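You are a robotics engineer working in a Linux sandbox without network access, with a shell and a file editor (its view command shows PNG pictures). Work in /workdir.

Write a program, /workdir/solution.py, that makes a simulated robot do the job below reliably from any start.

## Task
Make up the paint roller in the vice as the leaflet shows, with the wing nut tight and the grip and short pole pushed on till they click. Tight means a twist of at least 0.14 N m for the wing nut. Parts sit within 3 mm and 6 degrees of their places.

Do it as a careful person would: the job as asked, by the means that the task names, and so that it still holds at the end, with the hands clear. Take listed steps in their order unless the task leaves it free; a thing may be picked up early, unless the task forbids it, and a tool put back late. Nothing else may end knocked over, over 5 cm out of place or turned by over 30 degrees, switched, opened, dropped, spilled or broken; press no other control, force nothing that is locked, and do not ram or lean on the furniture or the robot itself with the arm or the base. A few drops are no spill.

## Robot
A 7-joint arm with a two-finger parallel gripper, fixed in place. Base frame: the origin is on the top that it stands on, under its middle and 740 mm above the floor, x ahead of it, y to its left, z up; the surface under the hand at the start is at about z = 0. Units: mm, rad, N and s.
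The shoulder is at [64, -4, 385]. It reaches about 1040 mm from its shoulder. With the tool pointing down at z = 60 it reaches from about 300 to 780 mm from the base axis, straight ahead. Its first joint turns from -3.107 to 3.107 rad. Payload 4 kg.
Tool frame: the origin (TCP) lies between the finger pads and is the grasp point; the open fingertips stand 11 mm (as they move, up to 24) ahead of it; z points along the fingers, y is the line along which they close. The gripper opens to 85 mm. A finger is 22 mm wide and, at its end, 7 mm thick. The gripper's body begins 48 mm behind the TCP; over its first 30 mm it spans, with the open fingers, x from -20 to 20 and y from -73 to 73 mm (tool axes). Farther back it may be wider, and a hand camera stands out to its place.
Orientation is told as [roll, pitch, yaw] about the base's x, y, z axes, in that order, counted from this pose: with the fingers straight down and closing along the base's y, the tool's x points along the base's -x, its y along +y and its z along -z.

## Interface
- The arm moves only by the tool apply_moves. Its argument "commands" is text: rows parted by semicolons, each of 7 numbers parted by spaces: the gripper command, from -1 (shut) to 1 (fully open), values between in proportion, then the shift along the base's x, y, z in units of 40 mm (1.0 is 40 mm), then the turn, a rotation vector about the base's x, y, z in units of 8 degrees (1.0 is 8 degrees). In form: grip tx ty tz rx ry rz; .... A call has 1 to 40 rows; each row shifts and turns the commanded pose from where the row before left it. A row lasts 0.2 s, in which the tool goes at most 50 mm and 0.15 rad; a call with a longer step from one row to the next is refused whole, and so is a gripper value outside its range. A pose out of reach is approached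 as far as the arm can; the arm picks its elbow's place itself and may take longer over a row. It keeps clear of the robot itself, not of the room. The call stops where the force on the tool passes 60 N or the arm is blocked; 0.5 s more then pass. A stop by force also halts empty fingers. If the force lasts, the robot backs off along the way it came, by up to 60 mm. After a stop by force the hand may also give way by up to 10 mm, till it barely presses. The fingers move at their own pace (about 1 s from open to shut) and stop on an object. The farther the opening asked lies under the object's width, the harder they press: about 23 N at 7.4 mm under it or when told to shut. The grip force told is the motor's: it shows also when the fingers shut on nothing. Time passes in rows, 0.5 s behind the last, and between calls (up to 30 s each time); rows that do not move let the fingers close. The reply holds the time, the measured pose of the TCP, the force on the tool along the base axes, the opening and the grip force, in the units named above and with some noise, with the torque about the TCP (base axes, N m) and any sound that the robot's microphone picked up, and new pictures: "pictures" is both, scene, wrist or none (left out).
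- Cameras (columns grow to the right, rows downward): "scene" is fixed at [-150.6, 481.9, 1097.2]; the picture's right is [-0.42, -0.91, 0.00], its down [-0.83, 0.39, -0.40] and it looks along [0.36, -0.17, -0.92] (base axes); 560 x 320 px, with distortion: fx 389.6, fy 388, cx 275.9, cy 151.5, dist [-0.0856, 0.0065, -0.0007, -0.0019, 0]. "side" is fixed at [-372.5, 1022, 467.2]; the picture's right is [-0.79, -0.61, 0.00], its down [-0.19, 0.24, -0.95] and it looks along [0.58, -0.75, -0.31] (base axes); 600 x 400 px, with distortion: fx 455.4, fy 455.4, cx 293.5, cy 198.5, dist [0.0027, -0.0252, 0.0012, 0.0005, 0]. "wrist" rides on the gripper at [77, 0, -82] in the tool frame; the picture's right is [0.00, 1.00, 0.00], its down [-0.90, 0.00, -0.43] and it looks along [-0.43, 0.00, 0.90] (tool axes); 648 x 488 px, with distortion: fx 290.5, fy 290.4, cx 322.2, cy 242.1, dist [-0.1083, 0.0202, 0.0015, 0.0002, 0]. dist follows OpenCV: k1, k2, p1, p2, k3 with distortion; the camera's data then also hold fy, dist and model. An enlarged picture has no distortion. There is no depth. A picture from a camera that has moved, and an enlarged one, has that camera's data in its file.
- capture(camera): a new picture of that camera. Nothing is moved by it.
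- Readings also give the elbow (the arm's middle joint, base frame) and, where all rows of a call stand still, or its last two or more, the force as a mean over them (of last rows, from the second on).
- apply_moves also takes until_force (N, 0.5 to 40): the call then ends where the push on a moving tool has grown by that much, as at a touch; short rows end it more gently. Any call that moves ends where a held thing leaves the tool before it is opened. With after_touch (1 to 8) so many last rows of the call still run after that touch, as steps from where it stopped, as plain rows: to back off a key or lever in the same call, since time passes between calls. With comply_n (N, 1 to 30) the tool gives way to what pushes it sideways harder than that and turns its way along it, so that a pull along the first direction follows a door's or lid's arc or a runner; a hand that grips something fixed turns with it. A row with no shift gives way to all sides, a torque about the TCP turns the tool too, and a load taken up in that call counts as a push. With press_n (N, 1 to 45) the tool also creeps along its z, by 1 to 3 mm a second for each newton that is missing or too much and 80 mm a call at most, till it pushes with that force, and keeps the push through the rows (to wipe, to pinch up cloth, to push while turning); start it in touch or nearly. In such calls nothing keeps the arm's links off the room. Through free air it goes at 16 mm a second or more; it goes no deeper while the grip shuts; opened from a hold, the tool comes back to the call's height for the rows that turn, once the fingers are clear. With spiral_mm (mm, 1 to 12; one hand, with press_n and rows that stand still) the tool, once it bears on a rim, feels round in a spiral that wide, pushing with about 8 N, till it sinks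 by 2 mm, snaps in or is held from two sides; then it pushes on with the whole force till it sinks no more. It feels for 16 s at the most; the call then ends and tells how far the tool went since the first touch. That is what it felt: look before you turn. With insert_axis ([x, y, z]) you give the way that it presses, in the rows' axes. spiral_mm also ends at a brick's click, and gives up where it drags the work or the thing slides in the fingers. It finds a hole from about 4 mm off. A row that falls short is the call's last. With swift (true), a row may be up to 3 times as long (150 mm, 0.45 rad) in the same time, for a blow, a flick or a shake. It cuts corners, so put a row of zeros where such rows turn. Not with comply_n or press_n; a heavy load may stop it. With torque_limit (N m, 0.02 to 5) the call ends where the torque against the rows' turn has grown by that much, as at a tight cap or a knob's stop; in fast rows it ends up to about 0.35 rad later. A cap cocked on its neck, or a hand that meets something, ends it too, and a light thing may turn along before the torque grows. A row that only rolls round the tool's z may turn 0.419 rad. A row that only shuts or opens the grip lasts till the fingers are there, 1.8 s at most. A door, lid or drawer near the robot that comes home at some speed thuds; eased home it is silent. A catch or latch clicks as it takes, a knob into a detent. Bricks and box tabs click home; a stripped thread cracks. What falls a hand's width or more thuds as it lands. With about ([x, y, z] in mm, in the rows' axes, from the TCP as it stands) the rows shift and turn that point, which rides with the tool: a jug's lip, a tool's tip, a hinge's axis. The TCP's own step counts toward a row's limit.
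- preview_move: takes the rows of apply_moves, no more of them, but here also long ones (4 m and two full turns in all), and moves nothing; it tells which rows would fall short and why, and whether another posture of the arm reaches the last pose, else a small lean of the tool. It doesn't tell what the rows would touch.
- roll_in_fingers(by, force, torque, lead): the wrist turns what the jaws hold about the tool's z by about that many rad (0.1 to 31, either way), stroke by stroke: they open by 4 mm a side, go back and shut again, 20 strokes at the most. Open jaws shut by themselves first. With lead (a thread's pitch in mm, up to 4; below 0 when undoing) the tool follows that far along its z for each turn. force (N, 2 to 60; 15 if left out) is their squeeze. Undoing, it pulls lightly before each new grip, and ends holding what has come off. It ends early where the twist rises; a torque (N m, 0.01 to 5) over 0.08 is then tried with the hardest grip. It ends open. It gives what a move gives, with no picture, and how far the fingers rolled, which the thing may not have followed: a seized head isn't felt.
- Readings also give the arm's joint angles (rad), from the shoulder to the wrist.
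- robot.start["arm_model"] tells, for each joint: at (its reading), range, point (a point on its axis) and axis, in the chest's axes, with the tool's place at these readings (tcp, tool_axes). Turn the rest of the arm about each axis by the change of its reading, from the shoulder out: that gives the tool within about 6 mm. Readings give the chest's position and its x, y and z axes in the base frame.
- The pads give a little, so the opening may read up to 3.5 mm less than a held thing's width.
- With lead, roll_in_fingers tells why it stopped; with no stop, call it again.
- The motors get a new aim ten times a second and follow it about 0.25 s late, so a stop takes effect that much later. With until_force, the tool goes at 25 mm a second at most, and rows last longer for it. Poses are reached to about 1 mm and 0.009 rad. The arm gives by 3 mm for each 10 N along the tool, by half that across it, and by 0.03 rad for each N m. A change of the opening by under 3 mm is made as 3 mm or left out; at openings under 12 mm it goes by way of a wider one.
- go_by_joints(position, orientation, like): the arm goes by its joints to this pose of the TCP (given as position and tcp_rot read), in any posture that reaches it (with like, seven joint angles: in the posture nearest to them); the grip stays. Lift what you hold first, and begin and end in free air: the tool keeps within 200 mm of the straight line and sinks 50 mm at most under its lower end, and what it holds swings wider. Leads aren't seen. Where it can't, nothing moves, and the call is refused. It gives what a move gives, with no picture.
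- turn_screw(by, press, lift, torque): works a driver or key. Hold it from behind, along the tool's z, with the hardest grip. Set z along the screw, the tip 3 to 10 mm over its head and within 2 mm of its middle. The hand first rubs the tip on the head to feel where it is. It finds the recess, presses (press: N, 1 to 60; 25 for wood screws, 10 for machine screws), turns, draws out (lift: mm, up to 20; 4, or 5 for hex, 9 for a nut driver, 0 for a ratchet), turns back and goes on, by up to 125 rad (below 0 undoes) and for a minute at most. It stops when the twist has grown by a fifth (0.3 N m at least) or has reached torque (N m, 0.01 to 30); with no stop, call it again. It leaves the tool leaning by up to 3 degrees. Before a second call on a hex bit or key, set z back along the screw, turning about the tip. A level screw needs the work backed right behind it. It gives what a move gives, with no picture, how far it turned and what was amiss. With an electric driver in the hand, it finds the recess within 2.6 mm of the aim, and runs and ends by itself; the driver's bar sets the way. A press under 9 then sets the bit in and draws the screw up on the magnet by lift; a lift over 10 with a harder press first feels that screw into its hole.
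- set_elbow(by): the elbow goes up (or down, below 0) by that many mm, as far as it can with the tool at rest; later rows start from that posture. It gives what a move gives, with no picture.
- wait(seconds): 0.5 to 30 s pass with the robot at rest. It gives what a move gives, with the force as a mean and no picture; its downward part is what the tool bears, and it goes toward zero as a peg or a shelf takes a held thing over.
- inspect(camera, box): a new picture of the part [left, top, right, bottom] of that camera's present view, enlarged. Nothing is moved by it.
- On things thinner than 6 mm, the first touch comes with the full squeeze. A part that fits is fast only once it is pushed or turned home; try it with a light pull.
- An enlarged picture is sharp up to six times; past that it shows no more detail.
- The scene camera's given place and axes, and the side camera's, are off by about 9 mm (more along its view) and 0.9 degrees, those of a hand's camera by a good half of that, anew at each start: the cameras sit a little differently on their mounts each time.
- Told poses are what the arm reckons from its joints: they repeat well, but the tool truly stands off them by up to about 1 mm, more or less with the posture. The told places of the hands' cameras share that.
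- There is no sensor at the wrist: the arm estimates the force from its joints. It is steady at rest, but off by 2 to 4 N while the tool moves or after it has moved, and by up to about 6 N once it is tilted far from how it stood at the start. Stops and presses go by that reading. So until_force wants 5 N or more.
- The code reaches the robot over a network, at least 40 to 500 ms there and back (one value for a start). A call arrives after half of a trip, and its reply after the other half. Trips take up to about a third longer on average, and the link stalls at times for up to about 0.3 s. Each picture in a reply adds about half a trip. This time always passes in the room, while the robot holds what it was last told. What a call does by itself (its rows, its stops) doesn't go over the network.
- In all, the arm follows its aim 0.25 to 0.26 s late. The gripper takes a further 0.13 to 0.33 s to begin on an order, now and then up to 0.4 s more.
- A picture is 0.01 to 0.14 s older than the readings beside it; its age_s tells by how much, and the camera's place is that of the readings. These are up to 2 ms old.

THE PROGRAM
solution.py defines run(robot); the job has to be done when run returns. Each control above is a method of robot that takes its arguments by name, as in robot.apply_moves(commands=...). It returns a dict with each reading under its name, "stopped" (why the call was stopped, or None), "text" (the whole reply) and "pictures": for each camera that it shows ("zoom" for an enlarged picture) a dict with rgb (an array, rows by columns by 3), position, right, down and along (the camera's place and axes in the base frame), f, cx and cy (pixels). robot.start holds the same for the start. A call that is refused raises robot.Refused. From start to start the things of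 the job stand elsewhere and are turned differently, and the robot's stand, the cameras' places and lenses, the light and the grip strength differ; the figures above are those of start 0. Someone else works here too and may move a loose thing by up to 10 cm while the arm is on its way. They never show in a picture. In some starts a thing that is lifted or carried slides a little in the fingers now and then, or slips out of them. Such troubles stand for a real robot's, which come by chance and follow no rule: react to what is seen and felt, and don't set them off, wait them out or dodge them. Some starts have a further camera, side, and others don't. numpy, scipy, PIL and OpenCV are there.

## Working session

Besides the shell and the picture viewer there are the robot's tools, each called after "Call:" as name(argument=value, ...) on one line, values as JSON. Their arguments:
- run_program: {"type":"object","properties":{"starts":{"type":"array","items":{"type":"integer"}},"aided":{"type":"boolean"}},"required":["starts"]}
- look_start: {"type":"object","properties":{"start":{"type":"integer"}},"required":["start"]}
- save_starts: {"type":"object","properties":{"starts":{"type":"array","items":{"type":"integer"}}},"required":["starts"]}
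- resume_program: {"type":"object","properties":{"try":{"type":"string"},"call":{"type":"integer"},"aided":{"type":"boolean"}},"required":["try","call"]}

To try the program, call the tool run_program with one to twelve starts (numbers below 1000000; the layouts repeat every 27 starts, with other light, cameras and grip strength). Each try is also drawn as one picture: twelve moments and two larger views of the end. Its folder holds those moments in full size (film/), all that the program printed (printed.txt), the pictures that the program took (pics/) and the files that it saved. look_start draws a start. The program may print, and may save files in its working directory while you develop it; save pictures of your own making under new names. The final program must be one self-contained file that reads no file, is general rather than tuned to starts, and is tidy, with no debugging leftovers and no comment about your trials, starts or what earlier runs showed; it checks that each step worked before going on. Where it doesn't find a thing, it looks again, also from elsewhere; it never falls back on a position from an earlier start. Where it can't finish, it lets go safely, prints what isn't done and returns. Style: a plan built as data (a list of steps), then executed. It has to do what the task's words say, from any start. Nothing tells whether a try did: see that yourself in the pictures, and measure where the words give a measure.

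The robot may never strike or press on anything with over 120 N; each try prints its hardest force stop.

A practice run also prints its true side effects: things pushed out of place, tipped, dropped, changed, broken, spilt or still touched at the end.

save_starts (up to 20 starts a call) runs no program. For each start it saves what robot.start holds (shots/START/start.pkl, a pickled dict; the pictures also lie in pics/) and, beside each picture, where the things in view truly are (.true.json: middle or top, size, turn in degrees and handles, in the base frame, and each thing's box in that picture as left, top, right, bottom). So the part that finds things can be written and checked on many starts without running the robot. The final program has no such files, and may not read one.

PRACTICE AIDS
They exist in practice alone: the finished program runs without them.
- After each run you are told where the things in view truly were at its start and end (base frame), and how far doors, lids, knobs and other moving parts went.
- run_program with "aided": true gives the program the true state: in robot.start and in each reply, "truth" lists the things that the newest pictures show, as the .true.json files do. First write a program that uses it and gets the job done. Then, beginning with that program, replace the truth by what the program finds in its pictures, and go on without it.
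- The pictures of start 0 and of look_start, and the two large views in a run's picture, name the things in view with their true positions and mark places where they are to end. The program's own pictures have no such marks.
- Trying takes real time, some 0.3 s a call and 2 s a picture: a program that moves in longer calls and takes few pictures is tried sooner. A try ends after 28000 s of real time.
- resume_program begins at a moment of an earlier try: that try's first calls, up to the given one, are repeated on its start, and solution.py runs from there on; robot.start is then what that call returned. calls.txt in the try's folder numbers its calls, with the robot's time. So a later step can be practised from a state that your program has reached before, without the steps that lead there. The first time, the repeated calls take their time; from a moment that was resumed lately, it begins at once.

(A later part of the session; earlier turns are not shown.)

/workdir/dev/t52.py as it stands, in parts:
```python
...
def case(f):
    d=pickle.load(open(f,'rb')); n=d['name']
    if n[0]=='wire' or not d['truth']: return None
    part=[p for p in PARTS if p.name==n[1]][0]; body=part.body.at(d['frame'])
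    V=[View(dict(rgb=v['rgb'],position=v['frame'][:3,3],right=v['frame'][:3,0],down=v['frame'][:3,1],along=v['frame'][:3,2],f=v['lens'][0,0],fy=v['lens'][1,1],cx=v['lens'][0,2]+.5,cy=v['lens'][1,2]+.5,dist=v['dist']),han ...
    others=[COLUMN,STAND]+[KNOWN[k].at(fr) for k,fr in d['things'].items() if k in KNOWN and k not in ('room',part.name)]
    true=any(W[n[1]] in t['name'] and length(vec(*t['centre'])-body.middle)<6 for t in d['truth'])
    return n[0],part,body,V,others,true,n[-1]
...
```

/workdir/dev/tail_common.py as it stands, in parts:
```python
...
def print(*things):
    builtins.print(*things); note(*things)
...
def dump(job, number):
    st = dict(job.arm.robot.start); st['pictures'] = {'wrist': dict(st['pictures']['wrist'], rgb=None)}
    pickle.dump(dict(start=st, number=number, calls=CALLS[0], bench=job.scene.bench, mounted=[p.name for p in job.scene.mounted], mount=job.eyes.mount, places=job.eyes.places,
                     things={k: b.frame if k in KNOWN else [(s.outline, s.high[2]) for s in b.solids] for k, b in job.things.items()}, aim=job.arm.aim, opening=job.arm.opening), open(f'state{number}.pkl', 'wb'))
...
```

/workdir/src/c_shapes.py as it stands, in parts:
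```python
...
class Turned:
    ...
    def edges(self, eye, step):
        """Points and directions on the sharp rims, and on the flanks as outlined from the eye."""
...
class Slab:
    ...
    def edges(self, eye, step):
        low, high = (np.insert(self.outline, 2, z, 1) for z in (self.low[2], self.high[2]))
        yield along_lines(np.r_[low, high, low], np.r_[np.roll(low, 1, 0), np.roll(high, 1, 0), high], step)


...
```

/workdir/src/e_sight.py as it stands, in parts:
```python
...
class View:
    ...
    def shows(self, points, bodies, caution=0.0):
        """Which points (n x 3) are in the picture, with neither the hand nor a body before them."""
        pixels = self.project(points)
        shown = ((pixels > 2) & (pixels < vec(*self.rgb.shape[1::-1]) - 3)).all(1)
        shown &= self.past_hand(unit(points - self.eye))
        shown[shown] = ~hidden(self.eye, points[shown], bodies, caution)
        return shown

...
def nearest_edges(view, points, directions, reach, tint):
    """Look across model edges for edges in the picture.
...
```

```bash
cd /workdir && cat src/j_grasp.py
```

```text
# ---------------------------------------------------------------- planning how to hold and to mount a part

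CLEAR = 1.2
WIDER = 12.0
LEAD_IN = 20.0


@dataclass(frozen=True, eq=False)
class Grasp:
    """The tool's frame in the part's frame, and the part's width between the pads."""
    tool: np.ndarray
    width: float
    cost: float


def grasps(hold, axes, bodies):
    """Places for the pads on a hold, with the tool at these axes and clear of the bodies; best first."""
    tip, balls = fingertip(hold.width), hand_balls(hold.width + 3)
    across, depth = np.array(list(itertools.product((0, 2, -2, 4, -4, 6, -6, 8, -8), (2, 3, 4, 5, 6, 8, 10, 13, 16)))).T
    middles = np.stack([across, 0 * depth, tip - depth], 1)
    line = middles[:, None] + np.linspace(-0.5, 0.5, 25)[:, None] * (hold.end - hold.start) * axes[2]
    inside = np.minimum(11 - np.abs(line[..., 0]), 18.5 - np.abs(line[..., 2] - tip + 18.5))
    covered = np.clip(inside / 2.5, 0, 1).mean(1) * (hold.end - hold.start)
    costs = hold.cost + 8 / np.maximum(covered, 0.1) + 0.03 * np.abs(across) + 0.02 * np.abs(depth - 13)
    tools = frame_at((hold.start + hold.end) / 2 * UP - middles @ axes.T, axes)
    good = (covered > 2.5) & (gaps(out_of(tools, balls[:, :3]), balls[:, 3], bodies) > 0.85)
    return [Grasp(tools[k], hold.width, costs[k]) for k in np.argsort(costs) if good[k]]


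def tilt_cost(tools):
    """Tools that point down and close level are liked best."""
    return 2 * (1 + tools[..., 2, 2]) + 4 * tools[..., 2, 1] ** 2


def setting_down(part, grasp):
    """The rests in which a part held so can be put down, the handiest first: (its rank, the tool's frame)."""
    ends = [np.eye(4)] + ([] if part.reverse is None else [part.reverse])
    for rank, rest in enumerate(part.rests[:1] if part.cradles else part.rests):
        tools = np.concatenate([spun(rest @ end, around(2)) @ grasp.tool for end in ends])
        tool = tools[tilt_cost(tools).argmin()]
        if tool[2, 2] < -0.45 and lowest(tool[None], hand_balls(grasp.width))[0] > 0:
            yield rank, tool


def tight_cost(room):
    return 0.08 * np.maximum(5 - room, 0) ** 2


class Planner:
    """Finds routes for the hand."""

    def __init__(self, scene):
        self.scene, self.arm = scene, scene.arm

    def room_along(self, starts, ends, balls, skip=()):
        """The gaps round balls on the tool, step by step, along straight ways of about one length."""
        count = 2 + int(length(ends[0, :3, 3] - starts[0, :3, 3]) / 8)
        frames = np.linspace(starts, ends, count, axis=1).reshape(-1, 4, 4)
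        return self.arm.hand_gap(frames, balls, skip).reshape(-1, count)

    def holdings(self, part):
        """The grasps that the top leaves free: (least cost, grasp, the tool's frames for it).

        A part that lies on a wing is taken with the fingers level, and low down."""
        lying_at, seat = self.scene.things[part.name].frame, inverse(self.scene.bench @ part.seat)
        near = [part.body.at(np.eye(4))] + [body.at(seat @ body.frame)
                                            for body in self.scene.named(*(other.name for other in self.scene.mounted))]
        frames = [lying_at] + ([] if part.reverse is None else [lying_at @ part.reverse])
        if part.on_wing(lying_at):
            axis = lying_at[:3, 2]
            frames = [frame_at(lying_at[:3, 3] + 2 * (axis - UP), axes_from(axis, np.cross(UP, axis)))]
        frames = np.concatenate([spun(frame, around(2 if part.winged else 36)) for frame in frames])
        for hold, lean in itertools.product(part.holds, around(36)):
            axes, balls = turn(np.pi / 2 * UP) @ turn(lean * Y) @ TOOL_DOWN, hand_balls(hold.width)
            rises = frames[:, 2, :3] @ axes
            left = frames[(rises[:, 2] < -0.45) & (np.abs(rises[:, 1]) < 0.55)]
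            for grasp in grasps(hold, axes, near) if len(left) else []:
                tools = left @ grasp.tool
                free = lowest(tools, balls) > CLEAR
                if free.any():
                    grasp = replace(grasp, tool=inverse(lying_at) @ tools[free][0]) if part.winged else grasp
                    yield grasp.cost + tilt_cost(tools[free]).min(), grasp, tools[free]
                left = left[~free]

    def reaching(self, part, grasp, tools, costs=0.0):
        """The best route to take a part at one of these frames of the tool: above, near, there, raised, away.

        Between above and near it may step aside, round what hangs over the part."""
        hand, load = hand_balls(grasp.width + WIDER), skin(part.body.at(inverse(grasp.tool)))
        rises = (out_of(tools, load[:, :3])[..., 2].max(1) - lowest(tools, hand) + 4)[:, None]
        sides, off_rod = tools[:, :3, 1], self.scene.way_off_rod(part)
        nears, raised = shifted(tools, rises * unit(UP - sides * sides[:, 2:])), shifted(tools, rises * UP)
        room, costs = self.room_along(nears, tools, hand).min(1), costs + grasp.cost + tilt_cost(tools)
        options, left = [], np.flatnonzero(room > 0)
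        for aside in ring(30, 8):
            if not len(left):
                break
            aboves = shifted(nears[left], 35 * UP + aside)
            upper = self.room_along(aboves, nears[left], hand).min(1)
            if aside.any():
                upper = np.minimum(upper, self.room_along(aboves, raised[left], load, [part.name]).min(1) - 2)
            leaving = [raised[left], aboves] if off_rod is None else [shifted(tools[left], off_rod)] * 2
            ways = np.stack([aboves, nears[left], tools[left], *leaving], 1)
            dearer = tight_cost(np.minimum(room[left], upper)) + 0.3 * aside.any()
            options += zip((costs[left] + dearer)[upper > 0], ways[upper > 0])
            left = left[upper < np.minimum(room[left], 4)]
        return self.arm.choose(options)

    def mounting(self, part, grasp):
        """The best route that brings a held part onto its rod: before the rod, home or as near as can be, away."""
        out, lead = self.scene.bench[:3, :3] @ part.out, part.run + LEAD_IN
        homes = spun(self.scene.bench @ part.seat, around(24)) @ grasp.tool
        starts, hand, needed = shifted(homes, lead * out), hand_balls(grasp.width + WIDER), 4.0 if part.slide else 0.0
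        room = np.minimum.accumulate(self.room_along(starts, homes, hand), 1)
        reached = (room > needed).sum(1) - 1
        short = lead * (1 - reached / (room.shape[1] - 1))
        ends = shifted(homes, short[:, None] * out)
        ways = np.stack([starts, ends, shifted(ends, -80 * ends[:, :3, 2])], 1)
        least = np.minimum(room[np.arange(len(room)), reached], self.room_along(ends, ways[:, 2], hand).min(1))
        costs = tilt_cost(homes) + tight_cost(least) + 0.05 * short
        good = (least > needed) & (short <= part.slide)
        return self.arm.choose(zip(costs[good], ways[good]))

    def fetching(self, part):
        """The best grasp for taking a part and mounting it, and the route to take it by.

        With a grasp that does not do for mounting, the part is to be put down and taken anew."""
        best, least = None, np.inf
        for floor, grasp, tools in sorted(self.holdings(part), key=lambda holding: holding[0]):
            seated = 0.7 + tilt_cost(spun(self.scene.bench @ part.seat, around(24)) @ grasp.tool).min()
            taking = floor + seated + 0.7 < least and self.reaching(part, grasp, tools)
            if taking and taking.cost + seated < least:
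                mounting = self.mounting(part, grasp)
                cost = taking.cost + (mounting.cost if mounting else 12 + 2 * next(setting_down(part, grasp), (3,))[0])
                if cost < least:
                    best, least = (grasp, taking), cost
        if not best:
            self.scene.trim_clutter()
            raise Failed(f"the hand cannot get at the {part.name}")
        return best

    def putting_down(self, part, grasp, was):
        """The best route to put a held part down: back in its cradles, or on a free spot, lying as handily as can be."""
        if part.name + " cradles" in self.scene.things and was[2, 3] > 24 and self.scene.way_off_rod(part, was) is None:
            return self.reaching(part, grasp, was[None] @ grasp.tool)
        spots = out_of(self.scene.bench, [(x, y, 0) for x in range(-260, 120, 30) for y in range(-300, 260, 30)]) * (1, 1, 0)
        room = np.min([body.distance(spots + 12 * UP, 200) for body in self.arm.bodies()] + [np.full(len(spots), 200)], 0)
        costs = np.abs(length(spots) - 520) / 150 - room / 25
        best = np.argsort(costs)[:4]
        places = frame_at(spots[best, None], turn(np.outer(around(12), UP))).reshape(-1, 4, 4)
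        for _, tool in setting_down(part, grasp):
            route = self.reaching(part, grasp, places @ tool, np.repeat(costs[best], 12))
            if route:
                return route
        return self.reaching(part, grasp, was[None] @ grasp.tool)
```

```bash
cd /workdir && cat src/k_work.py src/z_plan.py
```

```text
# ---------------------------------------------------------------- the work

TOUCH = 6.0
SEARCH = [0 * X] + [radius * heading(eighth * np.pi / 4) for radius in (1.4, 2.8) for eighth in (2, 6, 0, 4, 1, 5, 3, 7)]
SLIPS = ring(5, 8) + ring(10, 8)[1:] + [pitch * UP for pitch in (0.12, -0.12, 0.25, -0.25, 0.4, -0.4)]
NUT_HOME = 232.0
NUT_BOSS = Grasp(frame_at(28 * UP, TOOL_DOWN), 14.0, 0.0)


class Job:
    """The steps of the job. Each raises Failed where it did not work, and can be begun again after recover()."""

    def __init__(self, robot):
        self.scene = Scene(robot)
        self.arm, self.eyes, self.things = self.scene.arm, self.scene.eyes, self.scene.things
        self.planner, self.attempt = Planner(self.scene), 0
        self.part = self.grasp = self.was = self.aside = None
        self.way_out, self.clicked = [], set()

    def hold(self, part, grasp):
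        self.part, self.grasp = part, grasp
        self.arm.load = part.body.at(inverse(grasp.tool))

    def expect_hold(self):
        if abs(self.arm.width - self.grasp.width) > 4:
            raise Failed(f"the {self.part.name} is not in the fingers as it was")

    def let_go(self, frame):
        """Leave the held part, which is at this frame, and draw back."""
        self.arm.relax()
        self.arm.set_opening(max(self.arm.width, self.grasp.width) + WIDER)
        self.things[self.part.name] = self.part.body.at(frame)
        self.grasp = self.arm.load = None
        self.draw_back()

    def draw_back(self):
        """Follow the way out, whose last frame is the nearest, into free air."""
        while self.way_out:
            self.arm.move(self.way_out.pop(), 6.0)

    def lower(self, *frames):
        """Come down gently through these frames; a touch short of one is a failure."""
        arm = self.arm
        for frame in frames:
            self.way_out.append(arm.aim)
            rest = 6 * unit((frame - arm.aim)[:3, 3]) * (frame is frames[-1])
            for _ in range(3):
                if arm.feel(shifted(frame, -rest), TOUCH, 3.0) and rest.any():
                    arm.steer(shifted(frame, -rest))
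                    arm.feel(shifted(arm.aim, rest), TOUCH, 1.5)
                if length(arm.measured[:3, 3] - frame[:3, 3]) < 2.5:
                    break
            else:
                raise Failed("something is in the hand's way")

    def take(self, part):
        """Pick a part up."""
        arm, (grasp, route) = self.arm, self.planner.fetching(part)
        note("take", part.name, inverse(grasp.tool)[:3, 2:].T, (route.way[0] - route.way[2])[:3, 3], route.cost)
        arm.set_opening(grasp.width + WIDER)
        arm.travel(route)
        arm.rows([], 2)
        above, near, there, raised, away = self.scene.confirm(part) @ route.way
        arm.move(above)
        self.lower(near, there)
        self.was, lying_at = there @ inverse(grasp.tool), self.things.pop(part.name).frame
        if part.on_wing(lying_at):
            self.touch_top(there)
            grasp = replace(grasp, tool=inverse(self.was) @ arm.measured, width=grasp.width - 1)
        arm.set_opening(0)
        note("shut", self.arm.width, into(there, self.arm.measured[:3, 3]), self.arm.force)
        if abs(arm.width - grasp.width) > 4:
            arm.set_opening(max(arm.width, grasp.width) + WIDER)
            self.draw_back()
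            raise Failed(f"the fingers did not shut on the {part.name}")
        self.hold(part, grasp)
        self.way_out = [away, raised]
        self.draw_back()
        self.expect_hold()

    def touch_top(self, frame):
        """Go on down from this frame till the fingertips just touch the top."""
        for _ in range(2):
            self.arm.feel(shifted(frame, -6 * UP), TOUCH, 1.0)
            note("touch", (self.arm.measured - frame)[:3, 3], self.arm.force)
        self.arm.move(shifted(self.arm.measured, 0.5 * UP))

    def in_fingers(self, view, tool):
        """The held part as a view shows it, how well, and its move from where it was thought, about the pads."""
        load, others, roll = self.arm.load, self.scene.others(), 0.08 if self.part.winged else 0.01
        pads = tool @ frame_at((0, 0, fingertip(self.grasp.width) - 8))
        thought = inverse(pads) @ tool @ load.frame

        def fitted(slip, give):
            start = load.at(pads @ frame_at((slip[0], 0, slip[1]), turn(slip[2] * Y)) @ thought)
            body, score = fit(start, [view], (give, 0.5, give, roll, 0.07, roll), (5, 3, 2, 1.2, 0.8), others, pads)
            return body, score, inverse(pads) @ body.frame @ inverse(thought)

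        firm = fitted(0 * X, 0.5)
        stayed = length(firm[2][:3, 3]) < 1.8
        if stayed and firm[1] > 0.6:
            return firm
        slipped = best_of(fitted(slip, 2) for slip in SLIPS)
        return firm if stayed and firm[1] > slipped[1] - 0.04 else slipped

    def look_in_hand(self):
        """See how the part lies in the fingers, and how far aside its rod is; tells whether the part lay as thought."""
        self.arm.rows([], 2)
        self.expect_hold()
        part, bench = self.part, self.scene.bench
        mouth = out_of(bench, part.seat[:3, 3] + part.out * part.run)
        view = self.eyes.zoom(np.r_[out_of(self.arm.measured, skin(self.arm.load)[:, :3]), [mouth]], 12)
        tool = self.eyes.tool_at(view)
        body, score, change = self.in_fingers(view, tool)
        rod = self.things[GRIP.name] if part is POLE else Body((SHANK if part is GRIP else AXLE,), 1.0, bench)
        seen, clear = fit(rod, [view], (2, 0, 0, 0, 0, 0), (3, 2, 1), [body, *self.scene.others("wire", GRIP.name)], view.frame)
        self.aside = (seen.frame - rod.frame)[:3, 3] * (clear > 0.35)
        note("in hand", self.part.name, change[:3, 3], np.degrees(turn_between(np.eye(3), change[:3, :3])), self.aside, round(clear, 2), score)
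        show([view], body, seen)
        if score < LIKELY:
            raise Failed(f"the {part.name} does not show in the fingers as it should")
        self.hold(part, replace(self.grasp, tool=inverse(body.frame) @ tool))
        return length(change[:3, 3]) + 30 * length(turn_between(np.eye(3), change[:3, :3])) < 4

    def bring(self, part):
        """Carry the held part before its rod; gives the way on from there, as the part's frames."""
        for _ in range(3):
            route = self.planner.mounting(part, self.grasp)
            if not route:
                raise Failed(f"the {part.name} cannot be mounted as it is held")
            way = route.way @ self.arm.load.frame
            note("bring", route.cost, way[1][:3, 3])
            self.arm.travel(route)
            if self.look_in_hand():
                return way
        raise Failed(f"the {part.name} keeps moving in the fingers")

    def press_on(self, home, out):
        """Lead the held part along its rod, giving way to chamfers, till it gets no farther; gives how far from home."""
        arm, ahead = self.arm, [np.inf, np.inf, np.inf]
        while True:
            ahead.append((arm.measured @ arm.load.frame - home)[:3, 3] @ out)
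            note("   press", ahead[-1], arm.force, into(home, (arm.measured @ arm.load.frame)[:3, 3]))
            if ahead[-1] < 1 or ahead[-1] > ahead[-3] - 0.4:
                return ahead[-1]
            arm.feel(shifted(arm.aim, -(ahead[-1] + 1.5) * out), TOUCH, 1.5)
            self.expect_hold()

    def thread(self, part, home):
        """Lead the held part along its rod to this frame; where it catches, feel round for the way on."""
        arm, out = self.arm, self.scene.bench[:3, :3] @ part.out
        ahead = part.run + 6 - (home - self.scene.bench @ part.seat)[:3, 3] @ out
        for offset in SEARCH:
            arm.steer(shifted(home, ahead * out + self.aside + home[:3, :3] @ offset) @ self.grasp.tool)
            ahead = self.press_on(home, out)
            note("thread", offset, ahead)
            if ahead < 3.5:
                return
            ahead += 6
            arm.move(shifted(arm.aim, 6 * out), 2.0)
            self.look_in_hand()
        raise Failed(f"the {part.name} does not go onto its rod")

    def click(self, part):
        """Push the held part on till it clicks."""
        arm, out = self.arm, self.scene.bench[:3, :3] @ part.out
        for _ in range(16):
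            if "snap" in arm.heard or "click" in arm.heard:
                return self.clicked.add(part)
            arm.move(shifted(arm.aim, -1.5 * out))
            note("push", arm.force, arm.measured[:3, 3])
        raise Failed(f"the {part.name} does not click")

    def sits(self, part):
        """Look whether a part is in its place."""
        off = self.scene.look_at_rod(part, self.attempt)
        if abs(off) < 3 and (part in self.clicked or not part.clicks):
            self.scene.mounted.append(part)
            if not part.winged:
                self.things[part.name] = part.body.at(self.scene.bench @ part.seat)
        return part in self.scene.mounted

    def mount(self, part):
        """Fetch a part from wherever it is now, and put it in its place."""
        scene = self.scene
        if self.part is part and (part.name not in self.things or scene.way_off_rod(part) is not None) and self.sits(part):
            return
        if part.name not in self.things:
            scene.take_stock(scene.look_over(6, turned=0.4 * self.attempt))
        if part.name not in self.things:
            raise Failed(f"the {part.name} is not to be found")
        self.take(part)
        self.clicked.discard(part)
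        start, home, away = self.bring(part) @ self.grasp.tool
        self.way_out, self.arm.heard = [start], ""
        self.thread(part, home @ self.arm.load.frame)
        if part.clicks:
            self.click(part)
        self.way_out = [away]
        self.let_go(scene.bench @ part.seat)
        if not self.sits(part):
            raise Failed(f"the {part.name} does not sit in its place")

    def tighten(self):
        """Turn the wing nut down by half turns, till it stops."""
        arm, axle = self.arm, self.scene.bench
        if self.attempt and self.scene.look_at_rod(NUT, self.attempt) == np.inf:
            raise Failed("the wing nut does not show on the axle")
        nut = into(axle, self.things[NUT.name].frame[:3, 3])[2]
        wings = bearing(self.things[NUT.name].frame[:, 0]) - bearing(axle[:, 0])
        tools = spun(axle @ frame_at(nut * UP), wings + vec(0, np.pi)) @ NUT_BOSS.tool
        route = arm.choose((0, [shifted(tool, 60 * UP), tool, spun(tool, np.pi / 2), spun(tool, np.pi)]) for tool in tools)
        if not route:
            raise Failed("the hand cannot get at the wing nut")
        arm.set_opening(48)
        arm.travel(route)
        self.lower(route.way[1])
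        start = arm.aim
        for stroke in range(20):
            start = shifted(start, -0.5 * UP * (nut - 0.5 * stroke > NUT_HOME))
            arm.set_opening(0)
            if abs(arm.width - NUT_BOSS.width) > 4:
                raise Failed("the wing nut is not between the fingers")
            tight = self.twist(start)
            arm.relax()
            arm.set_opening(48)
            if tight:
                self.way_out = [shifted(arm.aim, 60 * UP)]
                self.draw_back()
                break
            arm.rows(spun(start, np.linspace(np.pi, 0, 10)))
            arm.expect_arrival()
        else:
            raise Failed("the wing nut does not get tight")
        if abs(NUT.seat[2, 3] + self.scene.look_at_rod(NUT, self.attempt) - NUT_HOME) > 3:
            raise Failed("the wing nut is not down on the hub")

    def twist(self, start):
        """Half a turn clockwise from this frame of the tool; tells whether the nut came tight on the way."""
        arm = self.arm
        free = arm.reply["wrist_torque"][2]
        for _ in range(6):
            done = np.arccos(np.clip(arm.aim[:3, 0] @ start[:3, 0], -1, 1))
            if arm.rows(spun(start, np.arange(np.pi, done, -0.05)[::-1]), torque_limit=0.3):
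                note("stroke", arm.reply["wrist_torque"][2] - free, arm.force)
                return False
            for _ in range(8):
                arm.rows([spun(arm.aim, 0.025)])
                note("nip", arm.reply["wrist_torque"][2] - free, arm.width)
                if arm.reply["wrist_torque"][2] - free > 0.55:
                    return True
        raise Failed("the wing nut does not turn freely")

    def put_down(self):
        route = self.planner.putting_down(self.part, self.grasp, self.was)
        if not route:
            raise Failed(f"there is no place to put the {self.part.name} down")
        above, near, there, raised, _ = route.way
        self.arm.travel(route)
        self.lower(raised)
        for _ in range(2):
            self.arm.feel(shifted(there, -2 * UP), TOUCH, 1.5)
        self.way_out.append(near)
        self.let_go(there @ self.arm.load.frame)

    def recover(self):
        """Get into free air with empty fingers."""
        if self.grasp:
            self.arm.set_opening(0)
        if self.arm.width < (9 if self.way_out else 2):
            self.grasp = self.arm.load = None
        if self.grasp is None and self.arm.opening == 0:
            self.arm.set_opening(self.arm.width + 34)
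        self.draw_back()
        if self.grasp:
            self.put_down()

    def withdraw(self):
        """Take the hand well up, clear of everything."""
        self.arm.set_opening(85)
        place = self.arm.robot.start["position"] if self.scene.bench is None else self.scene.bench[:3, 3]
        self.eyes.face(vec(*place[:2], 100), 450, 0.1, bearing(-vec(*place)))


# ---------------------------------------------------------------- the plan

@dataclass(frozen=True)
class Step:
    words: str
    do: callable
    attempts: int = 8


PLAN = [
    Step("find the vice", lambda job: job.scene.find_vice(), 3),
    Step("find the parts", lambda job: job.scene.survey(), 3),
    Step("measure the roller's wire", lambda job: job.scene.measure_wire(), 2),
    Step("put the spacer on the axle", lambda job: job.mount(SPACER)),
    Step("put the lower hub on the axle", lambda job: job.mount(LOWER_HUB)),
    Step("put the sleeve on the lower hub", lambda job: job.mount(SLEEVE)),
    Step("put the upper hub in the sleeve", lambda job: job.mount(UPPER_HUB)),
    Step("put the wing nut on the axle", lambda job: job.mount(NUT)),
    Step("tighten the wing nut", Job.tighten),
    Step("push the grip on till it clicks", lambda job: job.mount(GRIP)),
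    Step("push the pole in till it clicks", lambda job: job.mount(POLE)),
]
LAST_STEP = Step("let go and take the hand clear", Job.withdraw, 3)


def carry_out(step, job):
    """Try a step till it has worked; tells whether it has."""
    for job.attempt in range(step.attempts):
        try:
            job.recover()
            step.do(job)
            return True
        except (Failed, ValueError, IndexError, cv2.error) as trouble:
            note(traceback.format_exc() if not isinstance(trouble, Failed) else "")
            print(f"Trouble, trying to {step.words}: {trouble}.")
    return False


def run(robot):
    job = Job(robot)
    left = list(itertools.dropwhile(lambda step: carry_out(step, job), PLAN))
    if not carry_out(LAST_STEP, job):
        left.append(LAST_STEP)
    print("Not done: " + "; ".join(step.words for step in left) + "." if left else "The roller is made up.")
```

```bash
cd /workdir && cat dev/build.py dev/tail_common.py dev/t52.py dev/t42.py dev/st.py dev/sub.py dev/rep.py; ls dev; ls runs | tail -30
```

```text
"""build.py [RUN STEP [STOP]] | final"""
import sys,glob,pickle,base64,re
src=''.join(open(f).read() for f in sorted(glob.glob('/workdir/src/*.py')))
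if sys.argv[1:]==['final']:
    src=''.join(l for l in src.splitlines(True) if not re.match(r'\s*(note|show)\(',l))
else:
    src+=open('/workdir/dev/tail_common.py').read()
    if len(sys.argv)>2:
        raw=open(f'/workdir/runs/{sys.argv[1]}/state{sys.argv[2]}.pkl','rb').read()
        src+=f'STATE = pickle.loads(base64.b64decode({base64.b64encode(raw)!r}))\n'; print('call',pickle.loads(raw)['calls'])
    if len(sys.argv)>3: src+=f'STOP = {sys.argv[3]}\n'
import os
if os.environ.get('EXTRA'): src+=os.environ['EXTRA']+'\n'
open('/workdir/solution.py','w').write(src); compile(src,'s','exec')


# ---- development only
import time, pickle, base64, traceback, builtins
np.set_printoptions(precision=2, suppress=True, linewidth=220)
T0 = time.time(); SHOWN = [0]; CALLS = [0]; NOTED = [None]; LOG = open('log.txt', 'w')
def note(*things):
    NOTED[0] = [t for t in things if isinstance(t, (str, float))]
    builtins.print(f"[{time.time()-T0:.0f}s c{CALLS[0]}]", *[round(float(t), 2) if isinstance(t, (float, np.floating)) else str(t).replace('\n', '') for t in things], file=LOG, flush=True)
def print(*things):
    builtins.print(*things); note(*things)
def show(views, *bodies):
    ims = []
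    for v in views:
        im = v.rgb[:, :, ::-1].copy()
        for b in bodies:
            p, d = b.edges(v.eye); sh = v.shows(p, [b])
            for u in v.project(p[sh]): cv2.circle(im, (int(u[0]*16), int(u[1]*16)), 20, (0, 255, 0), -1, cv2.LINE_AA, 4)
        ims.append(cv2.resize(im, (648, 488)))
    SHOWN[0] += 1
    cv2.imwrite(f"show{SHOWN[0]:03d}.jpg", np.hstack(ims))
    pickle.dump(dict(views=[dict(rgb=v.rgb, frame=v.frame, lens=v.lens, dist=v.dist, hand=v.hand) for v in views], frame=bodies[0].frame, name=NOTED[0], tool=JOB[0].arm.measured, things={k: b.frame for k, b in JOB[0].things.items()}, truth=JOB[0].arm.robot.now, load=JOB[0].arm.load and JOB[0].arm.load.frame), open(f"show{SHOWN[0]:03d}.pkl", "wb"))
    word = {'spacer': 'spacer', 'lower hub': 'hub', 'upper hub': 'hub', 'sleeve': 'sleeve', 'wing nut': 'nut', 'grip': 'grip', 'pole': 'pole'}.get(NOTED[0][1] if len(NOTED[0]) > 1 else '', '?')
    builtins.print("          show", SHOWN[0], bodies[0].middle, [(t['centre'], t['yaw'], t['tilt']) for t in JOB[0].arm.robot.now if word in t['name'] and length(vec(*t['centre']) - bodies[0].middle) < 40], file=LOG, flush=True)
class Spy:
    def __init__(s, robot): s.r = robot; s.start = robot.start; s.Refused = robot.Refused; s.now = []
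    def __getattr__(s, name):
        f = getattr(s.r, name)
        def call(**kw):
            r = f(**kw)
            CALLS[0] += name != 'preview_move'
            if r.get('pictures'): s.now = r.get('truth') or []
            if r.get('stopped') or r.get('heard'): note('   ', name, (r.get('stopped') or '')[:70], r.get('heard'), r.get('position'), r.get('contact_force'))
            return r
        return call
JOB = [None]; STATE = LOST = None
KNOWN = dict(vice=VICE, wire=WIRE, room=ROOM, leaflet=LEAFLET, **{p.name: p.body for p in PARTS}, **{p.name + ' cradles': cradles_at(p.cradles) for p in PARTS if p.cradles})
def dump(job, number):
    st = dict(job.arm.robot.start); st['pictures'] = {'wrist': dict(st['pictures']['wrist'], rgb=None)}
    pickle.dump(dict(start=st, number=number, calls=CALLS[0], bench=job.scene.bench, mounted=[p.name for p in job.scene.mounted], mount=job.eyes.mount, places=job.eyes.places,
                     things={k: b.frame if k in KNOWN else [(s.outline, s.high[2]) for s in b.solids] for k, b in job.things.items()}, aim=job.arm.aim, opening=job.arm.opening), open(f'state{number}.pkl', 'wb'))
real_carry_out = carry_out
def carry_out(step, job):
    number = (PLAN + [LAST_STEP]).index(step)
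    if STATE and number < STATE['number'] or number >= STOP: return True
    dump(job, number); note('==== step', number, step.words, 't', job.arm.reply['t'])
    return real_carry_out(step, job)
RealJob, real_run, STOP = Job, run, 99
def Job(robot):
    if STATE:
        now = robot.start; robot.start = STATE['start']; robot.start['pictures']['wrist']['rgb'] = np.zeros((488, 648, 3), np.uint8)
    job = JOB[0] = RealJob(robot)
    if STATE:
        CALLS[0] = STATE['calls']; job.arm.reply = now if 'position' in now else robot.r.wait(seconds=0.5); CALLS[0] += 'position' not in now
        job.arm.aim, job.arm.opening = STATE['aim'], STATE['opening']; job.things.clear()
        job.things.update({k: KNOWN[k].at(f) if k in KNOWN else Body(tuple(Slab(o, 0, h) for o, h in f), frame=np.eye(4)) for k, f in STATE['things'].items()})
        job.scene.bench, job.scene.mounted = STATE['bench'], [p for n in STATE['mounted'] for p in PARTS if p.name == n]
        job.eyes.mount, job.eyes.places = STATE['mount'], STATE['places']
        if LOST:
            CALLS[0] += LOST[1] - STATE['calls']; job.arm.aim, job.arm.opening = job.arm.measured, job.arm.width
            job.things.pop(LOST[0]); job.part = [p for p in PARTS if p.name == LOST[0]][0]
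    return job
def run(robot):
    try: real_run(Spy(robot))
    except Exception: note(traceback.format_exc()); raise
    note('end t', JOB[0].arm.reply['t'])
DROPS = 0
real_hop, real_bring, TO_DROP = Arm.hop, RealJob.bring, [None, False]
def bring(self, part):
    TO_DROP[1] = True
    try: return real_bring(self, part)
    finally: TO_DROP[1] = False
def hop(self, q, frame=None, splits=3):
    if TO_DROP[0] is None:
        import random
        rng = random.Random(time.time()); TO_DROP[0] = rng.sample(DROPPABLE, DROPS); note('to drop', TO_DROP[0])
    if TO_DROP[1] and JOB[0].part.name in TO_DROP[0] and (frame is not None or np.random.random() < 0.4):
        TO_DROP[0].remove(JOB[0].part.name)
        real_hop(self, self.joints + np.random.uniform(0.1, 0.9) * (q - self.joints))
        self.call('apply_moves', commands='; '.join([f'{min(1, (self.width + 16) / 42.5 - 1):.3f} 0 0 0 0 0 0'] * 6))
        note('DROPPED', JOB[0].part.name, self.measured[:3, 3])
        raise Failed('dropped for practice')
    real_hop(self, q, frame, splits)
Arm.hop, RealJob.bring = hop, bring
DROPPABLE = [p.name for p in PARTS]
exec(open('dev/st.py').read())
W={'spacer':'spacer','lower hub':'hub','upper hub':'hub','sleeve':'sleeve','wing nut':'nut','grip':'grip','pole':'pole'}
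def case(f):
    d=pickle.load(open(f,'rb')); n=d['name']
    if n[0]=='wire' or not d['truth']: return None
    part=[p for p in PARTS if p.name==n[1]][0]; body=part.body.at(d['frame'])
    V=[View(dict(rgb=v['rgb'],position=v['frame'][:3,3],right=v['frame'][:3,0],down=v['frame'][:3,1],along=v['frame'][:3,2],f=v['lens'][0,0],fy=v['lens'][1,1],cx=v['lens'][0,2]+.5,cy=v['lens'][1,2]+.5,dist=v['dist']),hand=v['hand']) for v in d['views']]
    others=[COLUMN,STAND]+[KNOWN[k].at(fr) for k,fr in d['things'].items() if k in KNOWN and k not in ('room',part.name)]
    true=any(W[n[1]] in t['name'] and length(vec(*t['centre'])-body.middle)<6 for t in d['truth'])
    return n[0],part,body,V,others,true,n[-1]
if __name__=='__main__':
  for f in ['030_start63/show027','030_start63/show012','030_start63/show007','030_start63/show009','025_start36/show035','025_start32/show060','025_start36/show026','030_start56/show043','030_start62/show021','030_start56/show053','030_start56/show006','030_start62/show003']:
    kind,part,body,V,others,true,s=case(f'runs/{f}.pkl')
    for v in V:
        p,dr=body.edges(v.eye); own=v.shows(p,[body]); sh=v.shows(p,[body,*others])
        if sh.sum()<3: print(f,'hidden'); continue
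        ac,gap,clear,sc=nearest_edges(v,p[sh],dr[sh],1,(.5,1.5,1.5))
        fnd=lambda g,c:(c*np.exp(-.5*(g/(sc/3))**2)).mean()
        ch=[fnd(*nearest_edges(v,p[sh]+o*ac,dr[sh],1,(.5,1.5,1.5))[1:3]) for o in (-5,-2,2,5)]
        px=v.project(p[sh]); t=v.sample(v.tones,px[None])[0]
        print(f,kind,part.name,true,round(s,2),'own',own.sum(),'shown',sh.sum(),'found %.2f'%fnd(gap,clear),'chance',np.round(ch,2),'clear',np.percentile(clear,[25,50,75]),'light %.1f'%np.median(t[:,0]),'mm/px %.2f'%(1/np.median(length(v.project(p[sh]+ac)-px))))
import pickle,glob,numpy as np,sys
W={'spacer':'spacer','lower hub':'hub','upper hub':'hub','sleeve':'sleeve','wing nut':'nut','grip':'grip','pole':'pole'}
exec(open('dev/lib.py').read())
R={}
for f in sorted(glob.glob(f'runs/{sys.argv[1]}_*/show*.pkl')):
    d=pickle.load(open(f,'rb')); n=d['name']
    if n[0]=='wire' or not d['truth']: continue
    part=[p for p in PARTS if p.name==n[1]][0]; m=part.body.at(d['frame']).middle
    true=any(W[n[1]] in t['name'] and length(vec(*t['centre'])-m)<6 for t in d['truth'])
    R.setdefault((n[0],W[n[1]]),([],[]))[0 if true else 1].append((round(n[-1],2),f.split('start')[1][:-4].replace('/show','/')))
for k,(t,f) in sorted(R.items()):
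    print(k,len(t),'true low',sorted(t)[:3],'median',np.median([s for s,_ in t]) if t else None,'| false high',sorted(f)[::-1][:4])
exec(open('dev/opt.py').read())
def note(*a): print(*a)
def show(*a): pass
class Fake:
    def __init__(s,st): s.start=st
KNOWN = dict(vice=VICE, wire=WIRE, room=ROOM, leaflet=LEAFLET, **{p.name: p.body for p in PARTS}, **{p.name + ' cradles': cradles_at(p.cradles) for p in PARTS if p.cradles})
def state(run,n):
    S=pickle.load(open(f'runs/{run}/state{n}.pkl','rb')); S['start']['pictures']['wrist']['rgb']=np.zeros((488,648,3),np.uint8)
    job=Job(Fake(S['start'])); job.things.clear()
    job.things.update({k: KNOWN[k].at(f) if k in KNOWN else Body(tuple(Slab(o, 0, h) for o, h in f), frame=np.eye(4)) for k, f in S['things'].items()})
    job.scene.bench, job.scene.mounted = S['bench'], [p for n in S['mounted'] for p in PARTS if p.name == n]
    job.eyes.mount, job.eyes.places = S['mount'], S['places']
    return job
def plot(job,out='/workdir/pics/m.png',extra=()):
    im=np.full((1000,1000,3),255,np.uint8); o=job.scene.bench[:3,3]
    for k,b in [*job.things.items(),('stand',STAND),*extra]:
        if k=='room' or not b.solids: continue
        for p in replace(b,step=2.).edges(b.frame[:3,3]+5000*UP)[0]:
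            cv2.circle(im,(int(500+p[0]-o[0]),int(500-p[1]+o[1])),1,(0,0,255) if k=='clutter' else (0,0,0),-1)
    if out: cv2.imwrite(out,im)
    return im
lean=lambda g:round(np.degrees(np.arctan2(-g.tool[0,2],-g.tool[2,2])))
def sub(p,a,b):
    p='/workdir/src/'+p+'.py' if '/' not in p else p
    s=open(p).read(); assert s.count(a)==1,(p,a,s.count(a)); open(p,'w').write(s.replace(a,b))
"""rep.py RUN: a short report of each try of a run"""
import sys,glob,re
for d in sorted(glob.glob(f'/workdir/runs/{sys.argv[1]}_start*'),key=lambda d:int(d.split('start')[1])):
    L=open(d+'/log.txt').read().splitlines(); out=[]; last=lambda l:float(re.findall(r'-?[\d.]+',l)[-1])
    ex=[l for l in L if '] examine' in l]; th=[l for l in L if '] thread' in l]
    low=lambda w:min([last(l) for l in L if '] '+w in l] or [9])
    steps=[]; 
    for l in L:
        if '==== step' in l: steps.append(0)
        if '] thread' in l: steps[-1]+=1
    print(d.split('/')[-1],L[-1][:40],'examines',len(ex),'threads',[s for s in steps if s],'min confirm',low('confirm'),'hand',low('in hand'),'seat',low('seat'),'nip',[l.split()[3] for l in L if '] nip' in l][-1:])
    for l in L:
        if re.search(r'DROPPED|Trouble|Not done|refused|Traceback|Error|thud|pop|level|crack|force on the tool passed|blocked',l): print('     ',l[:190])
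base0.py
build.py
cal.pkl
collect1.py
e1.py
e10.py
e2.py
e3.py
e4.py
e5.py
e6.py
e7.py
e8.py
e9.py
fix0.npy
lay.py
lib.py
mk.sh
mont.py
o1.txt
o2.txt
opt.py
pr.sh
rep.py
shw.py
src_022
src_024
src_025
st.py
sub.py
sv.py
t1.py
t10.py
t11.py
t12.py
t13.py
t14.py
t15.py
t16.py
t17.py
t18.py
t19.py
t2.py
t20.py
t21.py
t22.py
t23.py
t24.py
t25.py
t3.py
t30.py
t31.py
t32.py
t33.py
t34.py
t35.py
t36.py
t37.py
t38.py
t39.py
t4.py
t40.py
t41.py
t42.py
t43.py
t44.py
t45.py
t46.py
t47.py
t48.py
t49.py
t5.py
t50.py
t51.py
t52.py
t6.py
t7.py
t8.py
t9.py
tail_common.py
tail_find.py
vis0.py
024_start8
024_start9
025_start27
025_start28
025_start29
025_start31
025_start32
025_start33
025_start34
025_start35
025_start36
025_start37
025_start38
025_start40
026_start34
027_start37
028_start37
029_start40
030_start54
030_start55
030_start56
030_start57
030_start58
030_start59
030_start60
030_start61
030_start62
030_start63
030_start64
030_start65
```

```bash
cd /workdir && cp -r src dev/src_030 && cat dev/opt.py dev/lib.py | head -60; cat > dev/t53.py <<'EOF'
__name__='x'
exec(open('dev/t52.py').read())
import glob
R=[]
for f in sorted(glob.glob('runs/030_*/show*.pkl')+glob.glob('runs/025_*/show*.pkl')):
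    try: c=case(f)
    except Exception as e: print(f,e); continue
    if not c: continue
    kind,part,body,V,others,true,s=c
    reach=0.8 if kind=='in hand' else 1
    F=[];C=[]
    for v in V:
        p,dr=body.edges(v.eye); sh=v.shows(p,[body,*others])
        if sh.sum()<=5: continue
        ac,gap,clear,sc=nearest_edges(v,p[sh],dr[sh],reach,(.5,1.5,1.5))
        fnd=lambda g,c:(c*np.exp(-.5*(g/(sc/3))**2))
        F.append(fnd(gap,clear)); C.append(np.stack([fnd(*nearest_edges(v,p[sh]+o*ac,dr[sh],reach,(.5,1.5,1.5))[1:3]) for o in (-5,-2.5,2.5,5)],1))
    if F: R.append(dict(f=f,kind=kind,part=part.name,true=true,s=s,F=np.concatenate(F),C=np.concatenate(C),crisp=part.body.crisp))
pickle.dump(R,open('dev/chance.pkl','wb')); print(len(R))
EOF
time python3 dev/t53.py
```

```text
exec(open('dev/lib.py').read())
def loadshow(f):
    d=pickle.load(open(f,'rb')); V=[]
    for v in d['views']:
        T=v['frame']; K=v['lens']
        V.append(View(dict(rgb=v['rgb'],position=T[:3,3],right=T[:3,0],down=T[:3,1],along=T[:3,2],f=K[0,0],fy=K[1,1],cx=K[0,2]+.5,cy=K[1,2]+.5,dist=v['dist']),hand=v['hand']))
    return d['name'],V,d['frame']
def sets(word,least,pat='runs/020_*/show*.pkl'):
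    out=[]
    for f in sorted(glob.glob(pat)):
        n=pickle.load(open(f,'rb'))['name']
        if any(word in x for x in n if isinstance(x,str)) and [x for x in n if isinstance(x,float)][-1]>least: out.append(loadshow(f)[1:])
    return out
def tune(make,p,S,steps=(.5,.25,.12),loose=(1,1,1,.01,.01,.01),reach=(1.5,1,.7)):
    p=np.array(p,float); F=[f for _,f in S]
    def ev(p):
        r=[fit(make(p).at(f),V,loose,reach) for (V,_),f in zip(S,F)]
        return np.mean([s for _,s in r]),[b.frame for b,_ in r]
    best,F=ev(p); print('start',best)
    for st in steps:
        for rep in range(2):
            for i in range(len(p)):
                for sg in (1,-1):
                    q=p.copy(); q[i]+=sg*st; r,G=ev(q)
                    if r>best+1e-3: p,best=q,r; break
            best,F=ev(p)
        print(p.round(2).tolist(),round(best,3),flush=True)
    print([make(p).at(f).middle.round(1).tolist() for f in F])
    return p,F
import sys,glob,json,pickle,time
src=''.join(open(f).read() for f in sorted(glob.glob('/workdir/src/*.py')))
exec(compile(src,'all','exec'))
np.set_printoptions(precision=2,suppress=True,linewidth=200)
def load(f):
    d=json.load(open(f[:-4]+'.json')); d['rgb']=cv2.imread(f)[:,:,::-1].copy(); return d
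def overlay(v,bodies,others=(),s=1):
    im=cv2.resize(v.rgb[:,:,::-1].copy(),None,fx=s,fy=s,interpolation=cv2.INTER_CUBIC)
    for b in bodies:
        p,d=b.edges(v.eye); sh=v.shows(p,[b,*others])
        for u in (v.project(p[sh])+.5)*s-.5: cv2.circle(im,(int(u[0]*16),int(u[1]*16)),20,(0,255,0),-1,cv2.LINE_AA,4)
    return im
def sheet(ims,n,w,out='/workdir/pics/m.png'):
    h=int(w*ims[0].shape[0]/ims[0].shape[1]); ims=[cv2.resize(i,(w,h),interpolation=cv2.INTER_AREA) for i in ims]
    while len(ims)%n: ims.append(ims[0]*0)
    cv2.imwrite(out,np.vstack([np.hstack(ims[i:i+n]) for i in range(0,len(ims),n)]))
def views_of(f):
    d=pickle.load(open(f,'rb')); out=[]
    for v in d['views']:
        T=v['told']; K=v['lens']
        out.append(View(dict(rgb=v['rgb'],position=T[:3,3],right=T[:3,0],down=T[:3,1],along=T[:3,2],f=K[0,0],fy=K[1,1],cx=K[0,2],cy=K[1,2],dist=v['dist']),hand=v['hand']))
    return d,out
SURV={int(f.split('start')[1].split('/')[0]):f for f in sorted(glob.glob('/workdir/runs/*/survey.pkl'))}
990
real	0m24.371s
user	0m22.246s
sys	0m1.689s
```

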